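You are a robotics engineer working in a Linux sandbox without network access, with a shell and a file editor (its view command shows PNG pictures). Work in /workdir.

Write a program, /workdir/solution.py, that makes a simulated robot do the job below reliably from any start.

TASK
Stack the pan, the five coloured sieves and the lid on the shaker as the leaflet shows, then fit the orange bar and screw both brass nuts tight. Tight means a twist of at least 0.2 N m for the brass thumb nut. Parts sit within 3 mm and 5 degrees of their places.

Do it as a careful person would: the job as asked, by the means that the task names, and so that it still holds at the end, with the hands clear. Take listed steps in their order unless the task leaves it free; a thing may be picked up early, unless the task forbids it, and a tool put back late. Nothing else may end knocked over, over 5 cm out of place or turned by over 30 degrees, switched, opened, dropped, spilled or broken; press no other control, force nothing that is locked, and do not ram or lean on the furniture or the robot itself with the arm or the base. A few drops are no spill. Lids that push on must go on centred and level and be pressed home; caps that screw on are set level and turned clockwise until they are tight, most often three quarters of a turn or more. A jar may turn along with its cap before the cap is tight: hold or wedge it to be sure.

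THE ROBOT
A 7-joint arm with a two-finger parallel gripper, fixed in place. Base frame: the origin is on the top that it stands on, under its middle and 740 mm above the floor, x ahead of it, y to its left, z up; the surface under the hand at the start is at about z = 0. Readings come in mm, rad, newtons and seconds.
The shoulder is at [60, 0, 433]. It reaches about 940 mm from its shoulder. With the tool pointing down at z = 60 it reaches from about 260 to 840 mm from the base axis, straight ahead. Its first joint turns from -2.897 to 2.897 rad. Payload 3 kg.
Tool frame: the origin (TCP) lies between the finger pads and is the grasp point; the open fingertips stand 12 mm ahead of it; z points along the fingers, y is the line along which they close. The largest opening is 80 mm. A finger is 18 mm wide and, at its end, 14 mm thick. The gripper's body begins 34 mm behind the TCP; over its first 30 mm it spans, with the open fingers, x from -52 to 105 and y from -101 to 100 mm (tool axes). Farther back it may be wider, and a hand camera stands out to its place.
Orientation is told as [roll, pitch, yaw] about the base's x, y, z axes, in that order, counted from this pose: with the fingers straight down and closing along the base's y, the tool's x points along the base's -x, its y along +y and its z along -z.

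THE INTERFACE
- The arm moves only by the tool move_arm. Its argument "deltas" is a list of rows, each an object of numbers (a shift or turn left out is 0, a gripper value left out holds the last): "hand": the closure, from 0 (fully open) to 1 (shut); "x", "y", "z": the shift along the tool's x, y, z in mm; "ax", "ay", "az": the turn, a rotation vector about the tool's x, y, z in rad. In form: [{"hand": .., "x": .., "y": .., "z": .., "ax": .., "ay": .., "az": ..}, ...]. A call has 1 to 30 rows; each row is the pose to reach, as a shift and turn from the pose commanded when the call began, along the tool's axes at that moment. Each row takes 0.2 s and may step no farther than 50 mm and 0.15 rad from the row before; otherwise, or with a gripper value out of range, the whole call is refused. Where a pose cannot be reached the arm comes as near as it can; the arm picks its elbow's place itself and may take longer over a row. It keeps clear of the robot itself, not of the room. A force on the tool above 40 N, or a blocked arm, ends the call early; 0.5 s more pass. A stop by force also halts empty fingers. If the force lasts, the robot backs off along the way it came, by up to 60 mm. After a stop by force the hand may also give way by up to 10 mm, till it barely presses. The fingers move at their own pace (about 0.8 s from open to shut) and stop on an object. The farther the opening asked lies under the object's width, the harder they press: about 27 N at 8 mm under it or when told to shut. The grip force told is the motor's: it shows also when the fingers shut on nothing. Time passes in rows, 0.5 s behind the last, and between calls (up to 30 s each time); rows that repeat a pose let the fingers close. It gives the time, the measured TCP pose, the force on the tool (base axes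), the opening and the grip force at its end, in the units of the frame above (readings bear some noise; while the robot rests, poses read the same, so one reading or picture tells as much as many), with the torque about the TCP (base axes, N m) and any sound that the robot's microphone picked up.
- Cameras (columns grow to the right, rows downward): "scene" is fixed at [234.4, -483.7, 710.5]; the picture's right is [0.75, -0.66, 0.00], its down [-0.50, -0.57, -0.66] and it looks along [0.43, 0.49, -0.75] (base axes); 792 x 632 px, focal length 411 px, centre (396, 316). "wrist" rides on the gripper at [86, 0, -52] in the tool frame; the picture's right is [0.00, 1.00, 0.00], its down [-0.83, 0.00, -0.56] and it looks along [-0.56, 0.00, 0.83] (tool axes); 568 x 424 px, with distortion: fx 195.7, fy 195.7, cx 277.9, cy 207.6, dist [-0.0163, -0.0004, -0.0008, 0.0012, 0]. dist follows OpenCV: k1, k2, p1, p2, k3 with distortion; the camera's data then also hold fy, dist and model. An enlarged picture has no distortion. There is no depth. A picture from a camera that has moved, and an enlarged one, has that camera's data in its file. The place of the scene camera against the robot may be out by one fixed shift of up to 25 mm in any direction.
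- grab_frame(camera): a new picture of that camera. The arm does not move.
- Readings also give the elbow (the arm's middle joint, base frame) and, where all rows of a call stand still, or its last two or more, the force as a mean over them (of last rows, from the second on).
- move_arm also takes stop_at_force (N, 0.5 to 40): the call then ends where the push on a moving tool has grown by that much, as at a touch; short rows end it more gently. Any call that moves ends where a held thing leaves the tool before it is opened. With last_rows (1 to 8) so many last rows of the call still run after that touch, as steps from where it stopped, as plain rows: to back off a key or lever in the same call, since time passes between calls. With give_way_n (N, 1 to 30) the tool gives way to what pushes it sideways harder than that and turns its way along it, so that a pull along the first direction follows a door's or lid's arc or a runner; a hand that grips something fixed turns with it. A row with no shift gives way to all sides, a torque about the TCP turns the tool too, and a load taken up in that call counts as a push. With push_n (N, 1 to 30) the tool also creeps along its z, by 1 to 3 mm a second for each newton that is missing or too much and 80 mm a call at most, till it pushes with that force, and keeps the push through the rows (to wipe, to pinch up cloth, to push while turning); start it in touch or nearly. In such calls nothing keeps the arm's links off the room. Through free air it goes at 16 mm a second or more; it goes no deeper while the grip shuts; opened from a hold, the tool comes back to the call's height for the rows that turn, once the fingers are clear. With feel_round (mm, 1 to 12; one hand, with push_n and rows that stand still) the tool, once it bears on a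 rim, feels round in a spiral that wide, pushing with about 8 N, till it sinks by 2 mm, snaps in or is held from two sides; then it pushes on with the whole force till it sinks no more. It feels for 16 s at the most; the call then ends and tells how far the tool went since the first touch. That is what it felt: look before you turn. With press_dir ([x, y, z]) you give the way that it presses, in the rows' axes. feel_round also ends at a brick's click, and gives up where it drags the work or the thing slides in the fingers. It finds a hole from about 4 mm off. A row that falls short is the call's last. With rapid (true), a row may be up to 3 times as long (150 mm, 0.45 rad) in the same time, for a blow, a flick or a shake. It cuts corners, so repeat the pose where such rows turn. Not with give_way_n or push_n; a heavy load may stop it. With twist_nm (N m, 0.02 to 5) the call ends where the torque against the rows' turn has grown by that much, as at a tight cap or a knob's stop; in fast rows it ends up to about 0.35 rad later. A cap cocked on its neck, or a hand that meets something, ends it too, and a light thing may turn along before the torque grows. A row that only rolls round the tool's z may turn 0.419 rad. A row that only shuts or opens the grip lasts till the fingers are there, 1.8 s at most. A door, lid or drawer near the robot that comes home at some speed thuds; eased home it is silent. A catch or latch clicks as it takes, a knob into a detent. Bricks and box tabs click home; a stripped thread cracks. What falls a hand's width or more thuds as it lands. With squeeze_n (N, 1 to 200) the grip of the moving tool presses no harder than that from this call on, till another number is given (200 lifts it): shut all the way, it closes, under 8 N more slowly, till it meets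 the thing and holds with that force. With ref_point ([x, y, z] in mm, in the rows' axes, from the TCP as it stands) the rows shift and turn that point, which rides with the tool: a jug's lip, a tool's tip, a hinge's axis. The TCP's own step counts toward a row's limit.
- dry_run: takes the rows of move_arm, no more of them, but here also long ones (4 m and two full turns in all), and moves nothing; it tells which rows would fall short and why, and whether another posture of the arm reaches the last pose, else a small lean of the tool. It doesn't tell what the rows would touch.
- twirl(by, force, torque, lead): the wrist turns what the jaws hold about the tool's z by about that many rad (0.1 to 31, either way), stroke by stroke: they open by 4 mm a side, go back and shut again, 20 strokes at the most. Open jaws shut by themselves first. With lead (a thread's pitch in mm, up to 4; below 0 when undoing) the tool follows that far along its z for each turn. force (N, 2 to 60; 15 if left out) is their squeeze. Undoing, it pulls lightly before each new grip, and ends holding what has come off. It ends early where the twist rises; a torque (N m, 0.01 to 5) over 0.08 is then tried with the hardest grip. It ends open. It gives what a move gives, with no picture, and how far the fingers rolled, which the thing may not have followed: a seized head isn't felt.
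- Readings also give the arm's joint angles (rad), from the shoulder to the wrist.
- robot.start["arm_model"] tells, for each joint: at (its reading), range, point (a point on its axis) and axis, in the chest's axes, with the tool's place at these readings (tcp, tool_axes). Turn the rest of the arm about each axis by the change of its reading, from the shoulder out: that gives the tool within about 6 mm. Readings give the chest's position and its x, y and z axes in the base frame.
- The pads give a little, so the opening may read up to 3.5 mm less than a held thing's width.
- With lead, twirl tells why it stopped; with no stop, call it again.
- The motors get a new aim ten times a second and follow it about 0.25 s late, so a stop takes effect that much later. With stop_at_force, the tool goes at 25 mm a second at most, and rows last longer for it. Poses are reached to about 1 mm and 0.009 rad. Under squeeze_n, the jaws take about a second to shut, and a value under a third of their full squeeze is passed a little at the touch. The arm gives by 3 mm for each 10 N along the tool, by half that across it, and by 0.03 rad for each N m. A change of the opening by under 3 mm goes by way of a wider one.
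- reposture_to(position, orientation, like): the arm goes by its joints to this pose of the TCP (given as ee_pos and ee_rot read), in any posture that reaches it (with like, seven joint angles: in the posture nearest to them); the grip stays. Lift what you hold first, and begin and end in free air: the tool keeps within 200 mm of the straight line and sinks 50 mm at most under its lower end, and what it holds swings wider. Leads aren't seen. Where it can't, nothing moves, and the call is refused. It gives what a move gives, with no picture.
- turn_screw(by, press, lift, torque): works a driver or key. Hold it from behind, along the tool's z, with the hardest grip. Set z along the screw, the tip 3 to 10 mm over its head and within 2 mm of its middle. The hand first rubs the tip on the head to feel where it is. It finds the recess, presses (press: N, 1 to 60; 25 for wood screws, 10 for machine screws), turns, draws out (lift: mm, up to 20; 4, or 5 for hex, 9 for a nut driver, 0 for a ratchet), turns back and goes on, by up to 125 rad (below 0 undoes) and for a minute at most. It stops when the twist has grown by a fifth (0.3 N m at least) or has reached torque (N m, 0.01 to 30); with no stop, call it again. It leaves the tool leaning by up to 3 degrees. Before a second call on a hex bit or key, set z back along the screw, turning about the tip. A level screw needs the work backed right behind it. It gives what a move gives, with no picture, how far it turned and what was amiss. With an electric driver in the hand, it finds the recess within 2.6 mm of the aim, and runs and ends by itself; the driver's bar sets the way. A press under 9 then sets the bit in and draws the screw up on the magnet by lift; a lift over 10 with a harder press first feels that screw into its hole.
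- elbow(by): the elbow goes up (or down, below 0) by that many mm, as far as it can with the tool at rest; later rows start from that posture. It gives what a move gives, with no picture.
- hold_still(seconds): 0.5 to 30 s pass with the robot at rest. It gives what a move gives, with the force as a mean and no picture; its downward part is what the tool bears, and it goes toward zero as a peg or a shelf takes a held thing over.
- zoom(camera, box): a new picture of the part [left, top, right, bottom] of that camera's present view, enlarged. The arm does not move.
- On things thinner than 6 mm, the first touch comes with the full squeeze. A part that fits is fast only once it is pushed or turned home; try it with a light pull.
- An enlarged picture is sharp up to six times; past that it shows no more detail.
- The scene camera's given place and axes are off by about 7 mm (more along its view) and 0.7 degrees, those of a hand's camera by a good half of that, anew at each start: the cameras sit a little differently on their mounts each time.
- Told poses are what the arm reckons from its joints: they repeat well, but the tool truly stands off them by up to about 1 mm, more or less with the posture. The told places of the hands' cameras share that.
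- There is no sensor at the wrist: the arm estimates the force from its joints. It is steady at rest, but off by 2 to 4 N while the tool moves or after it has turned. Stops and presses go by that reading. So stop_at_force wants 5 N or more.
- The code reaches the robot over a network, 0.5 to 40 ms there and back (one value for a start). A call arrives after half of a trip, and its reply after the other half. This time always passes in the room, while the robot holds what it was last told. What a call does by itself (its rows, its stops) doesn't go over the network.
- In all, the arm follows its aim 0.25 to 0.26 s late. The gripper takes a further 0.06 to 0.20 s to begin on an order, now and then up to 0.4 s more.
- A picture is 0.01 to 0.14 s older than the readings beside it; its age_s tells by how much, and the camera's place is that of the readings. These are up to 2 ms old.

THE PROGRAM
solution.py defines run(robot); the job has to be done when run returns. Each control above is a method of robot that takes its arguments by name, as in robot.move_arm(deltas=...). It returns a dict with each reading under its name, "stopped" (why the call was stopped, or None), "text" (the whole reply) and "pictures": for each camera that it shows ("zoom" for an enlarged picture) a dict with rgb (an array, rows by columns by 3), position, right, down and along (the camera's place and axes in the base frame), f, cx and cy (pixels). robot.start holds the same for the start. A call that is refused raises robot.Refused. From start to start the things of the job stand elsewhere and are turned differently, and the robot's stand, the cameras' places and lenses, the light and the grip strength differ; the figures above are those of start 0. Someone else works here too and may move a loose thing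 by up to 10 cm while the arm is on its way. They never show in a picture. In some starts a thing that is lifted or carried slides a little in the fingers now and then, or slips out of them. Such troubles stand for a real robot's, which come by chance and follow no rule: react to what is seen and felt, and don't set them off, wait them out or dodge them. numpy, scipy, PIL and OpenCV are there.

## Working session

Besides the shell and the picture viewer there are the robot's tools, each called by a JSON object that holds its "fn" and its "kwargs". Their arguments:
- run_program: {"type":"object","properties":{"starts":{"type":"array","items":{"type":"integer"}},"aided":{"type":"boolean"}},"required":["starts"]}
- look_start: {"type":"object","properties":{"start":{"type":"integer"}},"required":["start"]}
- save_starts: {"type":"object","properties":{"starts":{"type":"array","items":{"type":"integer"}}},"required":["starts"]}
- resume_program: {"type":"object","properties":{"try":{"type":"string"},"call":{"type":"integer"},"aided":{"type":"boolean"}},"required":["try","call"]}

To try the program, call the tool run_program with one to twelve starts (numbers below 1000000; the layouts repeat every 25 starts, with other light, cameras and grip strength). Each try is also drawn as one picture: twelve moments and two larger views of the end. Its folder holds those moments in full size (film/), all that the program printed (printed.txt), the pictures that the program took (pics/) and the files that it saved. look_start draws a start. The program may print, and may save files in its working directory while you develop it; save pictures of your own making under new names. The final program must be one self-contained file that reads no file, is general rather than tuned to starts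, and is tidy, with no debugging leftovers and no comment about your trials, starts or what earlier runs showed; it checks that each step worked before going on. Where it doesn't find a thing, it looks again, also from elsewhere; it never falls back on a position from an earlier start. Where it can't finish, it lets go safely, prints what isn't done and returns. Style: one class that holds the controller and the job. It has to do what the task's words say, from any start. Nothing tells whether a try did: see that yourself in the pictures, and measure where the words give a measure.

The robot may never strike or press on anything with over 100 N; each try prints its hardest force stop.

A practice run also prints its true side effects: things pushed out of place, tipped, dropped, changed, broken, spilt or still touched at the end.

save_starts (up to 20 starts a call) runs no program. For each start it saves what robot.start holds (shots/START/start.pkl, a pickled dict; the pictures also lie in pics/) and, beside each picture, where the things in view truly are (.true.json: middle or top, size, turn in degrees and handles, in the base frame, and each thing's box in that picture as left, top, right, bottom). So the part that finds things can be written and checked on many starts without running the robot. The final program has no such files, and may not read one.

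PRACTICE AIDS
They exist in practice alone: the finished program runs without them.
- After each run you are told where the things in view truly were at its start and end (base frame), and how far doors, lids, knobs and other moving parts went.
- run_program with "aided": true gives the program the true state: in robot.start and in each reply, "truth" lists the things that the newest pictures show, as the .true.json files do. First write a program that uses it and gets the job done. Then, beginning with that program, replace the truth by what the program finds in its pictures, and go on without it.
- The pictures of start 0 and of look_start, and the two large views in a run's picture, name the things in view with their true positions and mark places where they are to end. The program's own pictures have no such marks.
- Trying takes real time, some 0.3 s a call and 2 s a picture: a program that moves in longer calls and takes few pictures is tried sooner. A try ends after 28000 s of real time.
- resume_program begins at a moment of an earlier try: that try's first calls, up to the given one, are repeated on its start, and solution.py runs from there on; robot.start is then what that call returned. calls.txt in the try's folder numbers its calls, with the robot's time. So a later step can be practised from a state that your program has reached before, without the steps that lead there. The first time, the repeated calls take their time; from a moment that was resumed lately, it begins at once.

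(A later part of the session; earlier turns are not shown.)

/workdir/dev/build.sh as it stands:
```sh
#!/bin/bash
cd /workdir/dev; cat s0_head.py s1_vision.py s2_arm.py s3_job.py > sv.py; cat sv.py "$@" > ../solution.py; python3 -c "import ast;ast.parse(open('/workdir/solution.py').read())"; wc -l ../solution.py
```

```bash
cd /workdir; cp dev/final_070.py solution.py; for d in runs/072_start*; do echo $d; grep -E "PUSHED|recentre.* (yellow|lid)|PRINT|NOTE|KeyError|Error" $d/out.txt | cut -c1-170; done
```

```text
runs/072_start625
 213.7   PUSHED (-2.4,0.9,108.1|z -0.001,0.001,1.0|x 180) [1.1, -2.7, 3.1]
 215.9   meas 49 recentre/deliver yellow q0.97 (-2.4,0.3,107.5|z 0.002,0.000,1.0|x 180) d [ 2.2 -0.6 -0.5] LAB -0.7 -> 179.3
 226.0   meas 50 recentre/deliver yellow q0.96 (-1.2,-0.2,107.8|z 0.002,0.000,1.0|x 180) d [ 1.1 -0.1 -0.2] LAB -0.3 -> 179.7
 322.3   PUSHED (-1.1,2.4,180.6|z -0.005,-0.003,1.0|x -15) [-1.0, -1.5, 0.1]
 324.6   meas 70 recentre/deliver lid q0.88 (-1.1,2.3,180.3|z 0.001,-0.006,1.0|x -15) d [-1.7  2.   0.3] 
 334.6   meas 71 recentre/deliver lid q0.89 (0.2,0.3,179.9|z 0.003,-0.004,1.0|x -15) d [ 0.1  0.5 -0.1] 
    if target.name=='bar': raise KeyError('enough')
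KeyError: 'enough'
runs/072_start626
 196.1   PUSHED (-2.7,-0.6,108.0|z -0.001,0.001,1.0|x 0) [1.1, 0.2, 1.2]
 198.3   meas 48 recentre/deliver yellow q0.96 (-2.6,-0.4,108.0|z -0.000,0.000,1.0|x 0) d [-2.8 -0.2 -0. ] LAB -0.2 -> -0.2
 208.5   meas 49 recentre/deliver yellow q0.94 (-0.5,0.2,107.9|z 0.001,-0.000,1.0|x 0) d [-0.7  0.3 -0.1] LAB -0.3 -> -0.3
 314.5   PUSHED (0.4,-3.0,180.5|z -0.008,0.006,1.0|x 0) [-0.1, 1.9, 1.1]
 316.9   meas 69 recentre/deliver lid q0.95 (-0.0,-1.6,179.8|z -0.002,0.008,1.0|x 0) d [-0.1 -1.5 -0.2] 
    if target.name=='bar': raise KeyError('enough')
KeyError: 'enough'
runs/072_start630
 147.9 PRINT Setback: the yellow isn't where it was seen
 202.9   PUSHED (1.2,2.6,108.1|z -0.000,-0.002,1.0|x -0) [-1.4, -1.0, 2.5]
 205.2   meas 52 recentre/deliver yellow q0.97 (1.1,2.4,108.0|z 0.000,-0.000,1.0|x 0) d [1.1 2.4 0. ] LAB -0.4 -> -0.4
 215.8   meas 53 recentre/deliver yellow q0.96 (-0.2,0.7,108.1|z -0.001,-0.001,1.0|x -0) d [-0.1  0.7  0.1] LAB 0.0 -> 0.0
 311.3   PUSHED (-1.5,1.2,180.0|z 0.002,0.002,1.0|x -45) [-0.3, -1.1, 3.2]
 313.6   meas 73 recentre/deliver lid q0.81 (-1.9,1.1,180.3|z 0.001,0.002,1.0|x -45) d [-2.1 -0.5  0.3] 
 323.6   meas 74 recentre/deliver lid q0.86 (-0.1,-0.1,180.0|z 0.003,0.001,1.0|x -45) d [ 0.  -0.1 -0. ] 
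    if target.name=='bar': raise KeyError('enough')
KeyError: 'enough'
runs/072_start634
 211.9   PUSHED (-2.6,1.2,108.4|z 0.003,0.000,1.0|x -0) [-1.1, -1.8, -1.4]
 214.1   meas 48 recentre/deliver yellow q0.98 (-2.4,1.1,107.8|z 0.002,0.000,1.0|x -0) d [-2.3  1.3 -0.2] LAB -0.2 -> -0.2
 224.4   meas 49 recentre/deliver yellow q0.97 (-0.5,-0.9,108.2|z 0.002,-0.000,1.0|x 0) d [-0.4 -0.8  0.2] LAB 2.2 -> 2.2
 296.5 PRINT Setback: the lid isn't where it was seen
 340.5   PUSHED (-1.8,2.0,180.5|z 0.006,0.008,1.0|x 45) [-0.6, -1.6, 0.4]
 342.9   meas 76 recentre/deliver lid q0.81 (-1.3,2.2,180.0|z 0.000,-0.007,1.0|x 45) d [ 0.7  2.4 -0. ] 
 352.7   meas 77 recentre/deliver lid q0.79 (0.2,0.4,180.0|z -0.001,-0.001,1.0|x 45) d [0.5 0.1 0. ] 
    if target.name=='bar': raise KeyError('enough')
KeyError: 'enough'
```

```bash
cd /workdir/dev; ./build.sh; cd ..; cp solution.py dev/final_073.py; diff solution.py dev/final_070.py; awk 'length>100' solution.py | wc -l; grep -c "^class " solution.py; grep -nE "open\(|pickle|truth|json" solution.py
```

```text
1752 ../solution.py
1577,1592d1576
<     def recentre(self, target, in_hand):
<         """A released part's pose. A nested one that came to rest off the axis is drawn back."""
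<         pose = self.measure(target.name, target.pose, 2, 5, 0.08, on_studs=True)
<         if pose is None or target.name not in STACK:
<             return pose
<         error = (pose - target.pose)[:2, 3]
<         if np.linalg.norm(error) < 1.8 or not sits_at(shift(*-error) @ pose, target):
<             return pose
<         work = target.pose @ inverse(in_hand)
<         self.ease_down(shift(*error) @ work)
<         self.set_fingers(0, LIGHT_GRIP)
<         self.move(work, pace=0.5, stop_at_force=9)
<         self.set_fingers(target.shape["gape"])
<         self.lift(30)
<         return self.measure(target.name, target.pose, 2, 5, 0.08)
< 
1610d1593
<         part = self.held
1612c1595
<         if not sits_at(self.recentre(target, part.pose), target):
---
>         if not sits_at(self.measure(target.name, target.pose, 2, 5, 0.08, on_studs=True), target):
0
1
```

{"fn": "run_program", "kwargs": {"starts": [635,636,637,638,639,640,641,642,643,644,645,646], "aided": false}}

```text
start 635: the program ran to its end; ended at 676 s after 479 calls; force stops 0; side effects: none; picture: runs/073_start635/film.png
truly, at the start (base frame, mm): sieve pan middle [654.0, -397.0, 15.0], turned -65.0 degrees; blue sieve middle [248.0, 35.0, 15.0], turned -59.0 degrees; green sieve middle [682.0, -227.0, 15.0], turned -49.0 degrees; yellow sieve middle [409.0, -34.0, 15.0], turned -11.0 degrees; red sieve middle [399.0, -287.0, 15.0], turned -37.0 degrees; black sieve middle [358.0, 131.0, 15.0], turned 72.0 degrees; sieve lid middle [463.0, -421.0, 14.0], turned 142.0 degrees; clamp bar middle [579.0, -83.0, 6.0], turned -46.0 degrees; brass thumb nut middle [850.0, -224.0, 7.0], turned -85.0 degrees; brass thumb nut middle [783.0, -353.0, 7.0], turned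 87.0 degrees
truly, at the end (base frame, mm): sieve pan middle [470.0, -180.0, 51.0], turned -44.0 degrees; blue sieve middle [470.0, -180.0, 75.0], turned -45.0 degrees; green sieve middle [470.0, -180.0, 99.0], turned 135.0 degrees; yellow sieve middle [470.0, -180.0, 123.0], turned 136.0 degrees; red sieve middle [471.0, -180.0, 147.0], turned -45.0 degrees; black sieve middle [470.0, -180.0, 171.0], turned -45.0 degrees; sieve lid middle [471.0, -181.0, 194.0], turned 157.0 degrees; clamp bar middle [470.0, -181.0, 214.0], turned -45.0 degrees; brass thumb nut middle [418.0, -128.0, 227.0], turned 37.0 degrees; brass thumb nut middle [523.0, -233.0, 227.0], turned -82.0 degrees; sieve leaflet middle [713.0, 64.0, 133.0], turned -46.0 degrees; bearing bar middle [737.0, -433.0, 15.0], turned -45.0 degrees
Setback: the pan slipped out of the fingers
Setback: the bar slipped out of the fingers
The stack is built and clamped.

start 636: the program ran to its end; ended at 617 s after 430 calls; force stops 0; side effects: none; picture: runs/073_start636/film.png
truly, at the start (base frame, mm): sieve pan middle [764.0, -349.0, 15.0], turned 60.0 degrees; blue sieve middle [221.0, -41.0, 15.0], turned -88.0 degrees; green sieve middle [509.0, -522.0, 15.0], turned -23.0 degrees; yellow sieve middle [461.0, 10.0, 15.0], turned -38.0 degrees; red sieve middle [355.0, -125.0, 15.0], turned -5.0 degrees; black sieve middle [413.0, 144.0, 15.0], turned 131.0 degrees; sieve lid middle [671.0, -281.0, 14.0], turned -40.0 degrees; clamp bar middle [580.0, -117.0, 6.0], turned -62.0 degrees; brass thumb nut middle [707.0, -457.0, 7.0], turned 76.0 degrees; brass thumb nut middle [625.0, -510.0, 7.0], turned -121.0 degrees
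truly, at the end (base frame, mm): sieve pan middle [506.0, -216.0, 51.0], turned 135.0 degrees; blue sieve middle [506.0, -216.0, 75.0], turned -45.0 degrees; green sieve middle [506.0, -216.0, 99.0], turned 135.0 degrees; yellow sieve middle [506.0, -216.0, 123.0], turned -46.0 degrees; red sieve middle [506.0, -216.0, 147.0], turned 135.0 degrees; black sieve middle [506.0, -216.0, 171.0], turned -45.0 degrees; sieve lid middle [506.0, -216.0, 194.0], turned -10.0 degrees; clamp bar middle [506.0, -216.0, 214.0], turned -45.0 degrees; brass thumb nut middle [453.0, -163.0, 227.0], turned -113.0 degrees; brass thumb nut middle [558.0, -268.0, 227.0], turned -115.0 degrees; sieve leaflet middle [748.0, -33.0, 133.0], turned -47.0 degrees; bearing bar middle [772.0, -468.0, 15.0], turned -45.0 degrees
The stack is built and clamped.

start 637: the program ran to its end; ended at 824 s after 563 calls; force stops 0; side effects: none; picture: runs/073_start637/film.png
truly, at the start (base frame, mm): sieve pan middle [305.0, 786.0, 15.0], turned 36.0 degrees; blue sieve middle [-45.0, 263.0, 15.0], turned 26.0 degrees; green sieve middle [332.0, 575.0, 15.0], turned -45.0 degrees; yellow sieve middle [316.0, 352.0, 15.0], turned -178.0 degrees; red sieve middle [108.0, 298.0, 15.0], turned 53.0 degrees; black sieve middle [-170.0, 388.0, 15.0], turned 54.0 degrees; sieve lid middle [219.0, 677.0, 14.0], turned 18.0 degrees; clamp bar middle [48.0, 528.0, 6.0], turned 26.0 degrees; brass thumb nut middle [457.0, 462.0, 7.0], turned 45.0 degrees; brass thumb nut middle [476.0, 601.0, 7.0], turned 116.0 degrees
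truly, at the end (base frame, mm): sieve pan middle [180.0, 470.0, 51.0], turned 44.0 degrees; blue sieve middle [180.0, 470.0, 75.0], turned 45.0 degrees; green sieve middle [180.0, 470.0, 99.0], turned -135.0 degrees; yellow sieve middle [180.0, 470.0, 123.0], turned -135.0 degrees; red sieve middle [180.0, 470.0, 147.0], turned -135.0 degrees; black sieve middle [180.0, 471.0, 171.0], turned -136.0 degrees; sieve lid middle [180.0, 471.0, 194.0], turned 18.0 degrees; clamp bar middle [181.0, 470.0, 214.0], turned 45.0 degrees; brass thumb nut middle [233.0, 523.0, 227.0], turned 39.0 degrees; brass thumb nut middle [128.0, 418.0, 227.0], turned 165.0 degrees; sieve leaflet middle [11.0, 716.0, 133.0], turned 46.0 degrees; bearing bar middle [433.0, 737.0, 15.0], turned 45.0 degrees
Setback: the fingers didn't close on the blue
Setback: the fingers didn't close on the blue
Setback: there is no clear way for the arm
Setback: the nut isn't where it was seen
The stack is built and clamped.

start 638: the program ran to its end; ended at 596 s after 435 calls; force stops 0; side effects: none; picture: runs/073_start638/film.png
truly, at the start (base frame, mm): sieve pan middle [765.0, -312.0, 15.0], turned -172.0 degrees; blue sieve middle [240.0, -71.0, 15.0], turned -106.0 degrees; green sieve middle [538.0, -563.0, 15.0], turned -93.0 degrees; yellow sieve middle [634.0, -129.0, 15.0], turned 64.0 degrees; red sieve middle [395.0, -98.0, 15.0], turned 9.0 degrees; black sieve middle [471.0, -1.0, 15.0], turned 44.0 degrees; sieve lid middle [558.0, -358.0, 14.0], turned -55.0 degrees; clamp bar middle [342.0, -296.0, 6.0], turned -105.0 degrees; brass thumb nut middle [448.0, -401.0, 7.0], turned -131.0 degrees; brass thumb nut middle [515.0, -442.0, 7.0], turned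 140.0 degrees
truly, at the end (base frame, mm): sieve pan middle [506.0, -216.0, 51.0], turned -45.0 degrees; blue sieve middle [506.0, -216.0, 75.0], turned 135.0 degrees; green sieve middle [506.0, -216.0, 99.0], turned -45.0 degrees; yellow sieve middle [506.0, -216.0, 123.0], turned -44.0 degrees; red sieve middle [505.0, -216.0, 147.0], turned 135.0 degrees; black sieve middle [506.0, -215.0, 171.0], turned -45.0 degrees; sieve lid middle [505.0, -215.0, 194.0], turned -44.0 degrees; clamp bar middle [506.0, -216.0, 214.0], turned -45.0 degrees; brass thumb nut middle [558.0, -268.0, 227.0], turned -150.0 degrees; brass thumb nut middle [453.0, -163.0, 227.0], turned 101.0 degrees; sieve leaflet middle [738.0, 26.0, 133.0], turned -39.0 degrees; bearing bar middle [772.0, -468.0, 15.0], turned -45.0 degrees
Setback: the black slipped out of the fingers
The stack is built and clamped.

start 639: the program ran to its end; ended at 475 s after 338 calls; force stops 0; side effects: none; picture: runs/073_start639/film.png
truly, at the start (base frame, mm): sieve pan middle [326.0, -735.0, 15.0], turned 62.0 degrees; blue sieve middle [12.0, -177.0, 15.0], turned -117.0 degrees; green sieve middle [24.0, -604.0, 15.0], turned -15.0 degrees; yellow sieve middle [216.0, -275.0, 15.0], turned 150.0 degrees; red sieve middle [58.0, -287.0, 15.0], turned -68.0 degrees; black sieve middle [-65.0, -414.0, 15.0], turned 16.0 degrees; sieve lid middle [235.0, -625.0, 14.0], turned -90.0 degrees; clamp bar middle [239.0, -448.0, 6.0], turned -66.0 degrees; brass thumb nut middle [107.0, -645.0, 7.0], turned -167.0 degrees; brass thumb nut middle [-26.0, -791.0, 7.0], turned -84.0 degrees; sieve leaflet middle [435.0, -424.0, 133.0], turned -96.0 degrees
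truly, at the end (base frame, mm): sieve pan middle [105.0, -460.0, 51.0], turned 91.0 degrees; blue sieve middle [88.0, -134.0, 15.0], turned -120.0 degrees; green sieve middle [24.0, -604.0, 15.0], turned -15.0 degrees; yellow sieve middle [216.0, -275.0, 15.0], turned 150.0 degrees; red sieve middle [58.0, -287.0, 15.0], turned -68.0 degrees; black sieve middle [-65.0, -414.0, 15.0], turned 16.0 degrees; sieve lid middle [235.0, -625.0, 14.0], turned -90.0 degrees; clamp bar middle [239.0, -448.0, 6.0], turned -66.0 degrees; brass thumb nut middle [107.0, -645.0, 7.0], turned -167.0 degrees; brass thumb nut middle [-26.0, -791.0, 7.0], turned -84.0 degrees; sieve leaflet middle [435.0, -424.0, 133.0], turned -96.0 degrees; yellow t-shirt middle [261.0, 20.0, 35.0], its own corners (two of the hem, then the upper outer ends) [[342.0, 16.0, 2.0], [266.0, -3.0, 1.0], [245.0, 118.0, 1.0], [322.0, -53.0, 3.0]], the middle of its top edge [169.0, 73.0, 2.0], 17% lying open
Setback: the blue isn't where it was seen
Setback: the hand can't get at the blue
Setback: the hand can't get at the blue
Setback: the hand can't get at the blue
Setback: the hand can't get at the blue
Setback: the hand can't get at the blue
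Setback: the hand can't get at the blue
Setback: the hand can't get at the blue
Setback: the hand can't get at the blue
Setback: the hand can't get at the blue
Setback: the hand can't get at the blue
Setback: the hand can't get at the blue
Not done: the blue isn't fitted, the green isn't fitted, the yellow isn't fitted, the red isn't fitted, the black isn't fitted, the lid isn't fitted, the bar isn't fitted, the nut isn't fitted, the nut isn't fitted.

start 640: the program ran to its end; ended at 755 s after 562 calls; force stops 0; side effects: none; picture: runs/073_start640/film.png
truly, at the start (base frame, mm): sieve pan middle [757.0, 302.0, 15.0], turned 97.0 degrees; blue sieve middle [277.0, 146.0, 15.0], turned 130.0 degrees; green sieve middle [585.0, 9.0, 15.0], turned 108.0 degrees; yellow sieve middle [318.0, 293.0, 15.0], turned 26.0 degrees; red sieve middle [455.0, 68.0, 15.0], turned -117.0 degrees; black sieve middle [141.0, 243.0, 15.0], turned 10.0 degrees; sieve lid middle [712.0, 104.0, 14.0], turned -72.0 degrees; clamp bar middle [496.0, 343.0, 6.0], turned -20.0 degrees; brass thumb nut middle [667.0, 308.0, 7.0], turned -94.0 degrees; brass thumb nut middle [688.0, 381.0, 7.0], turned 16.0 degrees; sieve leaflet middle [387.0, 533.0, 133.0], turned -4.0 degrees
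truly, at the end (base frame, mm): sieve pan middle [460.0, 205.0, 51.0], turned -179.0 degrees; blue sieve middle [460.0, 205.0, 75.0], turned 0.0 degrees; green sieve middle [460.0, 205.0, 99.0], turned -180.0 degrees; yellow sieve middle [460.0, 205.0, 123.0], turned 0.0 degrees; red sieve middle [460.0, 205.0, 147.0], turned 0.0 degrees; black sieve middle [460.0, 204.0, 171.0], turned 0.0 degrees; sieve lid middle [460.0, 204.0, 194.0], turned -42.0 degrees; clamp bar middle [460.0, 205.0, 214.0], turned 179.0 degrees; brass thumb nut middle [386.0, 205.0, 227.0], turned -97.0 degrees; brass thumb nut middle [534.0, 205.0, 227.0], turned -25.0 degrees; bearing bar middle [827.0, 215.0, 15.0], turned 0.0 degrees; sieve leaflet middle [387.0, 533.0, 133.0], turned -4.0 degrees
Setback: the green isn't where it was seen
The stack is built and clamped.

start 641: the program ran to its end; ended at 840 s after 617 calls; force stops 0; side effects: none; picture: runs/073_start641/film.png
truly, at the start (base frame, mm): sieve pan middle [717.0, -263.0, 15.0], turned 19.0 degrees; blue sieve middle [272.0, 40.0, 15.0], turned -55.0 degrees; green sieve middle [498.0, -368.0, 15.0], turned 121.0 degrees; yellow sieve middle [387.0, -35.0, 15.0], turned -37.0 degrees; red sieve middle [370.0, -319.0, 15.0], turned -98.0 degrees; black sieve middle [400.0, 142.0, 15.0], turned 140.0 degrees; sieve lid middle [444.0, -480.0, 14.0], turned -164.0 degrees; clamp bar middle [575.0, -75.0, 6.0], turned -53.0 degrees; brass thumb nut middle [608.0, -196.0, 7.0], turned 130.0 degrees; brass thumb nut middle [823.0, -311.0, 7.0], turned -32.0 degrees
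truly, at the end (base frame, mm): sieve pan middle [470.0, -180.0, 51.0], turned -44.0 degrees; blue sieve middle [470.0, -180.0, 75.0], turned 135.0 degrees; green sieve middle [470.0, -181.0, 99.0], turned 135.0 degrees; yellow sieve middle [470.0, -180.0, 123.0], turned -45.0 degrees; red sieve middle [471.0, -181.0, 147.0], turned -45.0 degrees; black sieve middle [470.0, -180.0, 171.0], turned 135.0 degrees; sieve lid middle [470.0, -180.0, 194.0], turned -179.0 degrees; clamp bar middle [470.0, -180.0, 214.0], turned -46.0 degrees; brass thumb nut middle [523.0, -233.0, 227.0], turned -82.0 degrees; brass thumb nut middle [418.0, -128.0, 227.0], turned 154.0 degrees; sieve leaflet middle [707.0, 51.0, 133.0], turned -54.0 degrees; bearing bar middle [737.0, -433.0, 15.0], turned -45.0 degrees
Setback: the pan slipped out of the fingers
Setback: the yellow slipped out of the fingers
Setback: the nut slipped out of the fingers
Setback: the nut slipped out of the fingers
Setback: it found no way there; nothing moved
The stack is built and clamped.

start 642: the program ran to its end; ended at 779 s after 567 calls; force stops 0; side effects: none; picture: runs/073_start642/film.png
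truly, at the start (base frame, mm): sieve pan middle [860.0, -271.0, 15.0], turned -44.0 degrees; blue sieve middle [244.0, -29.0, 15.0], turned -47.0 degrees; green sieve middle [547.0, -415.0, 15.0], turned 120.0 degrees; yellow sieve middle [379.0, -274.0, 15.0], turned -126.0 degrees; red sieve middle [424.0, -39.0, 15.0], turned -73.0 degrees; black sieve middle [346.0, 104.0, 15.0], turned -132.0 degrees; sieve lid middle [687.0, -306.0, 14.0], turned -87.0 degrees; clamp bar middle [315.0, -175.0, 6.0], turned -130.0 degrees; brass thumb nut middle [486.0, -356.0, 7.0], turned 15.0 degrees; brass thumb nut middle [770.0, -380.0, 7.0], turned -60.0 degrees
truly, at the end (base frame, mm): sieve pan middle [506.0, -216.0, 51.0], turned -44.0 degrees; blue sieve middle [507.0, -216.0, 75.0], turned -46.0 degrees; green sieve middle [506.0, -216.0, 99.0], turned 136.0 degrees; yellow sieve middle [506.0, -216.0, 123.0], turned -45.0 degrees; red sieve middle [506.0, -216.0, 147.0], turned -45.0 degrees; black sieve middle [505.0, -216.0, 171.0], turned 135.0 degrees; sieve lid middle [504.0, -215.0, 194.0], turned -79.0 degrees; clamp bar middle [505.0, -216.0, 214.0], turned -45.0 degrees; brass thumb nut middle [558.0, -268.0, 227.0], turned -37.0 degrees; brass thumb nut middle [453.0, -163.0, 227.0], turned 104.0 degrees; sieve leaflet middle [741.0, 31.0, 133.0], turned -40.0 degrees; bearing bar middle [772.0, -468.0, 15.0], turned -45.0 degrees
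Setback: the pan slipped out of the fingers
Setback: the pan slipped out of the fingers
Setback: the lid slipped out of the fingers
Setback: the lid slipped out of the fingers
Setback: the bar slipped out of the fingers
The stack is built and clamped.

start 643: the program ran to its end; ended at 685 s after 498 calls; force stops 0; side effects: none; picture: runs/073_start643/film.png
truly, at the start (base frame, mm): sieve pan middle [741.0, 332.0, 15.0], turned 144.0 degrees; blue sieve middle [277.0, 144.0, 15.0], turned -52.0 degrees; green sieve middle [637.0, -4.0, 15.0], turned -62.0 degrees; yellow sieve middle [340.0, 340.0, 15.0], turned -140.0 degrees; red sieve middle [484.0, 35.0, 15.0], turned 163.0 degrees; black sieve middle [161.0, 388.0, 15.0], turned -24.0 degrees; sieve lid middle [650.0, 211.0, 14.0], turned -177.0 degrees; clamp bar middle [577.0, 342.0, 6.0], turned 174.0 degrees; brass thumb nut middle [610.0, 113.0, 7.0], turned 162.0 degrees; brass thumb nut middle [758.0, 68.0, 7.0], turned -175.0 degrees
truly, at the end (base frame, mm): sieve pan middle [460.0, 205.0, 51.0], turned -180.0 degrees; blue sieve middle [460.0, 205.0, 75.0], turned 180.0 degrees; green sieve middle [460.0, 205.0, 99.0], turned 0.0 degrees; yellow sieve middle [460.0, 205.0, 123.0], turned 180.0 degrees; red sieve middle [460.0, 205.0, 147.0], turned -180.0 degrees; black sieve middle [460.0, 205.0, 171.0], turned 180.0 degrees; sieve lid middle [461.0, 206.0, 194.0], turned -177.0 degrees; clamp bar middle [460.0, 204.0, 214.0], turned -180.0 degrees; brass thumb nut middle [534.0, 205.0, 227.0], turned 109.0 degrees; brass thumb nut middle [386.0, 205.0, 227.0], turned -169.0 degrees; sieve leaflet middle [505.0, 531.0, 133.0], turned 0.0 degrees; bearing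 bar middle [827.0, 215.0, 15.0], turned 0.0 degrees
Setback: the bar didn't go down into its place
The stack is built and clamped.

start 644: the program ran to its end; ended at 629 s after 440 calls; force stops 0; side effects: none; picture: runs/073_start644/film.png
truly, at the start (base frame, mm): sieve pan middle [780.0, -347.0, 15.0], turned -48.0 degrees; blue sieve middle [248.0, -24.0, 15.0], turned -62.0 degrees; green sieve middle [421.0, -413.0, 15.0], turned -117.0 degrees; yellow sieve middle [479.0, -57.0, 15.0], turned -19.0 degrees; red sieve middle [305.0, -283.0, 15.0], turned 169.0 degrees; black sieve middle [351.0, 44.0, 15.0], turned -32.0 degrees; sieve lid middle [711.0, -242.0, 14.0], turned -75.0 degrees; clamp bar middle [468.0, -287.0, 6.0], turned 133.0 degrees; brass thumb nut middle [607.0, -468.0, 7.0], turned -156.0 degrees; brass thumb nut middle [638.0, -413.0, 7.0], turned 12.0 degrees; sieve leaflet middle [751.0, -42.0, 133.0], turned -46.0 degrees
truly, at the end (base frame, mm): sieve pan middle [506.0, -216.0, 51.0], turned -45.0 degrees; blue sieve middle [506.0, -216.0, 75.0], turned 134.0 degrees; green sieve middle [506.0, -216.0, 99.0], turned -45.0 degrees; yellow sieve middle [506.0, -216.0, 123.0], turned 135.0 degrees; red sieve middle [505.0, -215.0, 147.0], turned 135.0 degrees; black sieve middle [506.0, -216.0, 171.0], turned 135.0 degrees; sieve lid middle [507.0, -216.0, 194.0], turned -90.0 degrees; clamp bar middle [506.0, -216.0, 214.0], turned 135.0 degrees; brass thumb nut middle [453.0, -163.0, 227.0], turned -148.0 degrees; brass thumb nut middle [558.0, -268.0, 227.0], turned 19.0 degrees; sieve leaflet middle [751.0, -42.0, 133.0], turned -46.0 degrees; bearing bar middle [772.0, -468.0, 15.0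], turned -45.0 degrees
The stack is built and clamped.

start 645: the program ran to its end; ended at 682 s after 487 calls; force stops 0; side effects: none; picture: runs/073_start645/film.png
truly, at the start (base frame, mm): sieve pan middle [874.0, -204.0, 15.0], turned 59.0 degrees; blue sieve middle [258.0, -3.0, 15.0], turned -74.0 degrees; green sieve middle [636.0, -424.0, 15.0], turned 126.0 degrees; yellow sieve middle [406.0, -312.0, 15.0], turned 86.0 degrees; red sieve middle [320.0, -197.0, 15.0], turned 7.0 degrees; black sieve middle [370.0, 108.0, 15.0], turned -37.0 degrees; sieve lid middle [698.0, -296.0, 14.0], turned -15.0 degrees; clamp bar middle [561.0, -120.0, 6.0], turned -31.0 degrees; brass thumb nut middle [453.0, -455.0, 7.0], turned 55.0 degrees; brass thumb nut middle [496.0, -398.0, 7.0], turned -176.0 degrees
truly, at the end (base frame, mm): sieve pan middle [506.0, -215.0, 51.0], turned 135.0 degrees; blue sieve middle [506.0, -216.0, 75.0], turned -45.0 degrees; green sieve middle [506.0, -216.0, 99.0], turned -45.0 degrees; yellow sieve middle [506.0, -216.0, 123.0], turned 135.0 degrees; red sieve middle [506.0, -216.0, 147.0], turned 135.0 degrees; black sieve middle [506.0, -216.0, 171.0], turned 135.0 degrees; sieve lid middle [506.0, -216.0, 194.0], turned -30.0 degrees; clamp bar middle [506.0, -216.0, 214.0], turned -46.0 degrees; brass thumb nut middle [453.0, -163.0, 227.0], turned 46.0 degrees; brass thumb nut middle [558.0, -268.0, 227.0], turned 143.0 degrees; bearing bar middle [772.0, -468.0, 15.0], turned -45.0 degrees; sieve leaflet middle [658.0, 80.0, 133.0], turned -53.0 degrees
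The stack is built and clamped.

start 646: the program ran to its end; ended at 678 s after 476 calls; force stops 0; side effects: none; picture: runs/073_start646/film.png
truly, at the start (base frame, mm): sieve pan middle [390.0, -362.0, 15.0], turned 61.0 degrees; blue sieve middle [211.0, 34.0, 15.0], turned -72.0 degrees; green sieve middle [608.0, -154.0, 15.0], turned 62.0 degrees; yellow sieve middle [321.0, -42.0, 15.0], turned -80.0 degrees; red sieve middle [482.0, -5.0, 15.0], turned -93.0 degrees; black sieve middle [349.0, 133.0, 15.0], turned 76.0 degrees; sieve lid middle [620.0, -321.0, 14.0], turned -10.0 degrees; clamp bar middle [760.0, -220.0, 6.0], turned 164.0 degrees; brass thumb nut middle [462.0, -298.0, 7.0], turned -136.0 degrees; brass thumb nut middle [492.0, -506.0, 7.0], turned -179.0 degrees; sieve leaflet middle [632.0, 132.0, 133.0], turned -40.0 degrees
truly, at the end (base frame, mm): sieve pan middle [434.0, -145.0, 51.0], turned 135.0 degrees; blue sieve middle [434.0, -145.0, 75.0], turned -45.0 degrees; green sieve middle [435.0, -145.0, 99.0], turned -45.0 degrees; yellow sieve middle [435.0, -145.0, 123.0], turned 135.0 degrees; red sieve middle [435.0, -145.0, 147.0], turned 134.0 degrees; black sieve middle [435.0, -145.0, 171.0], turned 136.0 degrees; sieve lid middle [435.0, -145.0, 194.0], turned 20.0 degrees; clamp bar middle [434.0, -145.0, 214.0], turned 135.0 degrees; brass thumb nut middle [487.0, -197.0, 227.0], turned -58.0 degrees; brass thumb nut middle [383.0, -93.0, 227.0], turned -177.0 degrees; bearing bar middle [701.0, -397.0, 15.0], turned -45.0 degrees; sieve leaflet middle [632.0, 132.0, 133.0], turned -40.0 degrees
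Setback: the blue isn't where it was seen
The stack is built and clamped.
```

View /workdir/runs/073_start639/film.png

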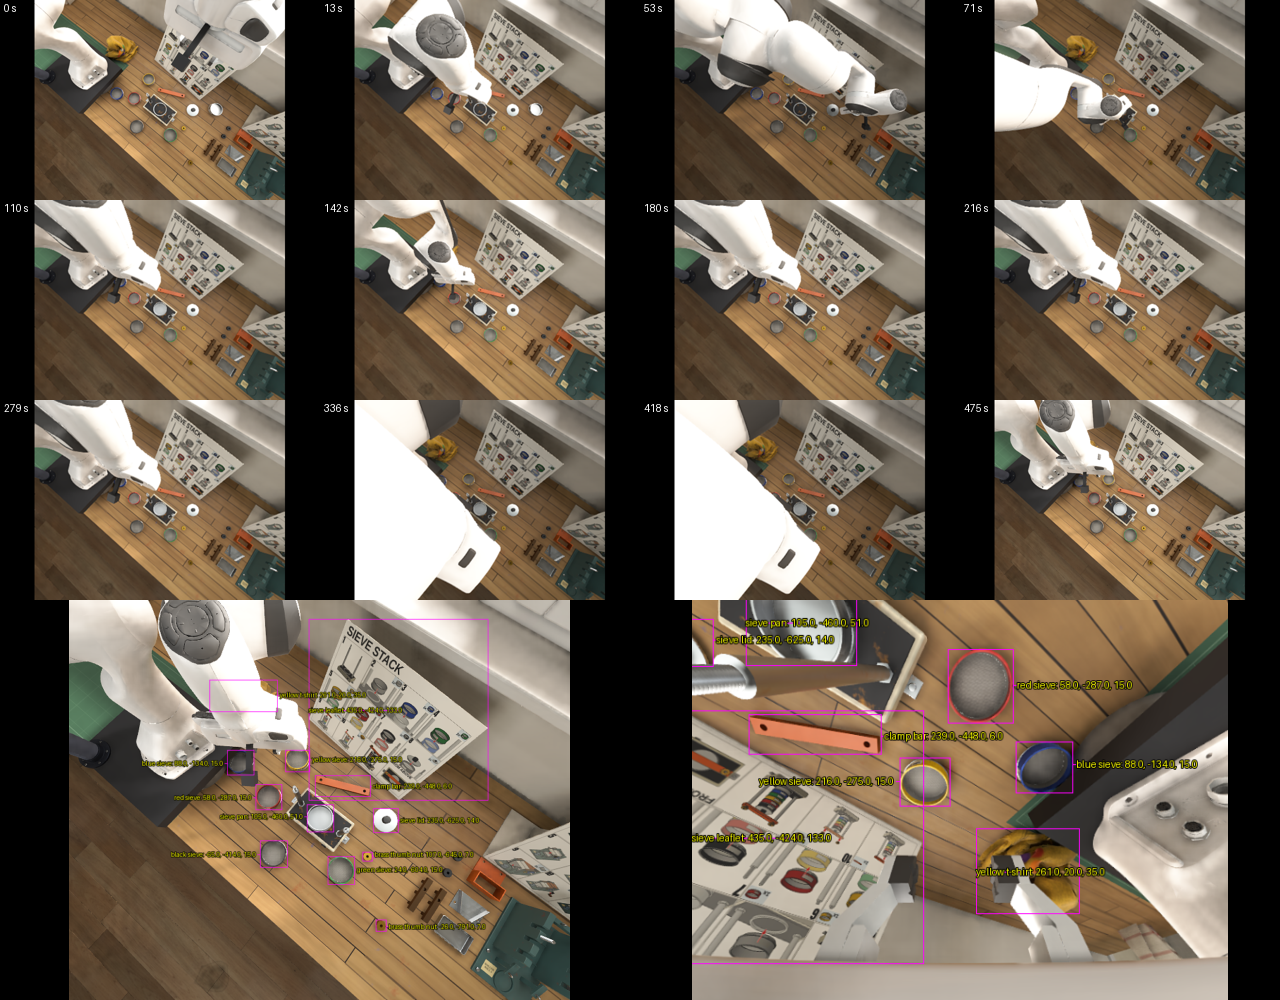

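```bash
cd /workdir; cmp solution.py runs/073_start646/solution.py && echo "solution.py is the tested file"; grep -nE "#" solution.py | grep -iE "start [0-9]|trial|earlier|run " ; tail -5 solution.py
```

```text
solution.py is the tested file
            print("The stack is built and clamped.")


def run(robot):
    SieveStacker(robot).work()
```

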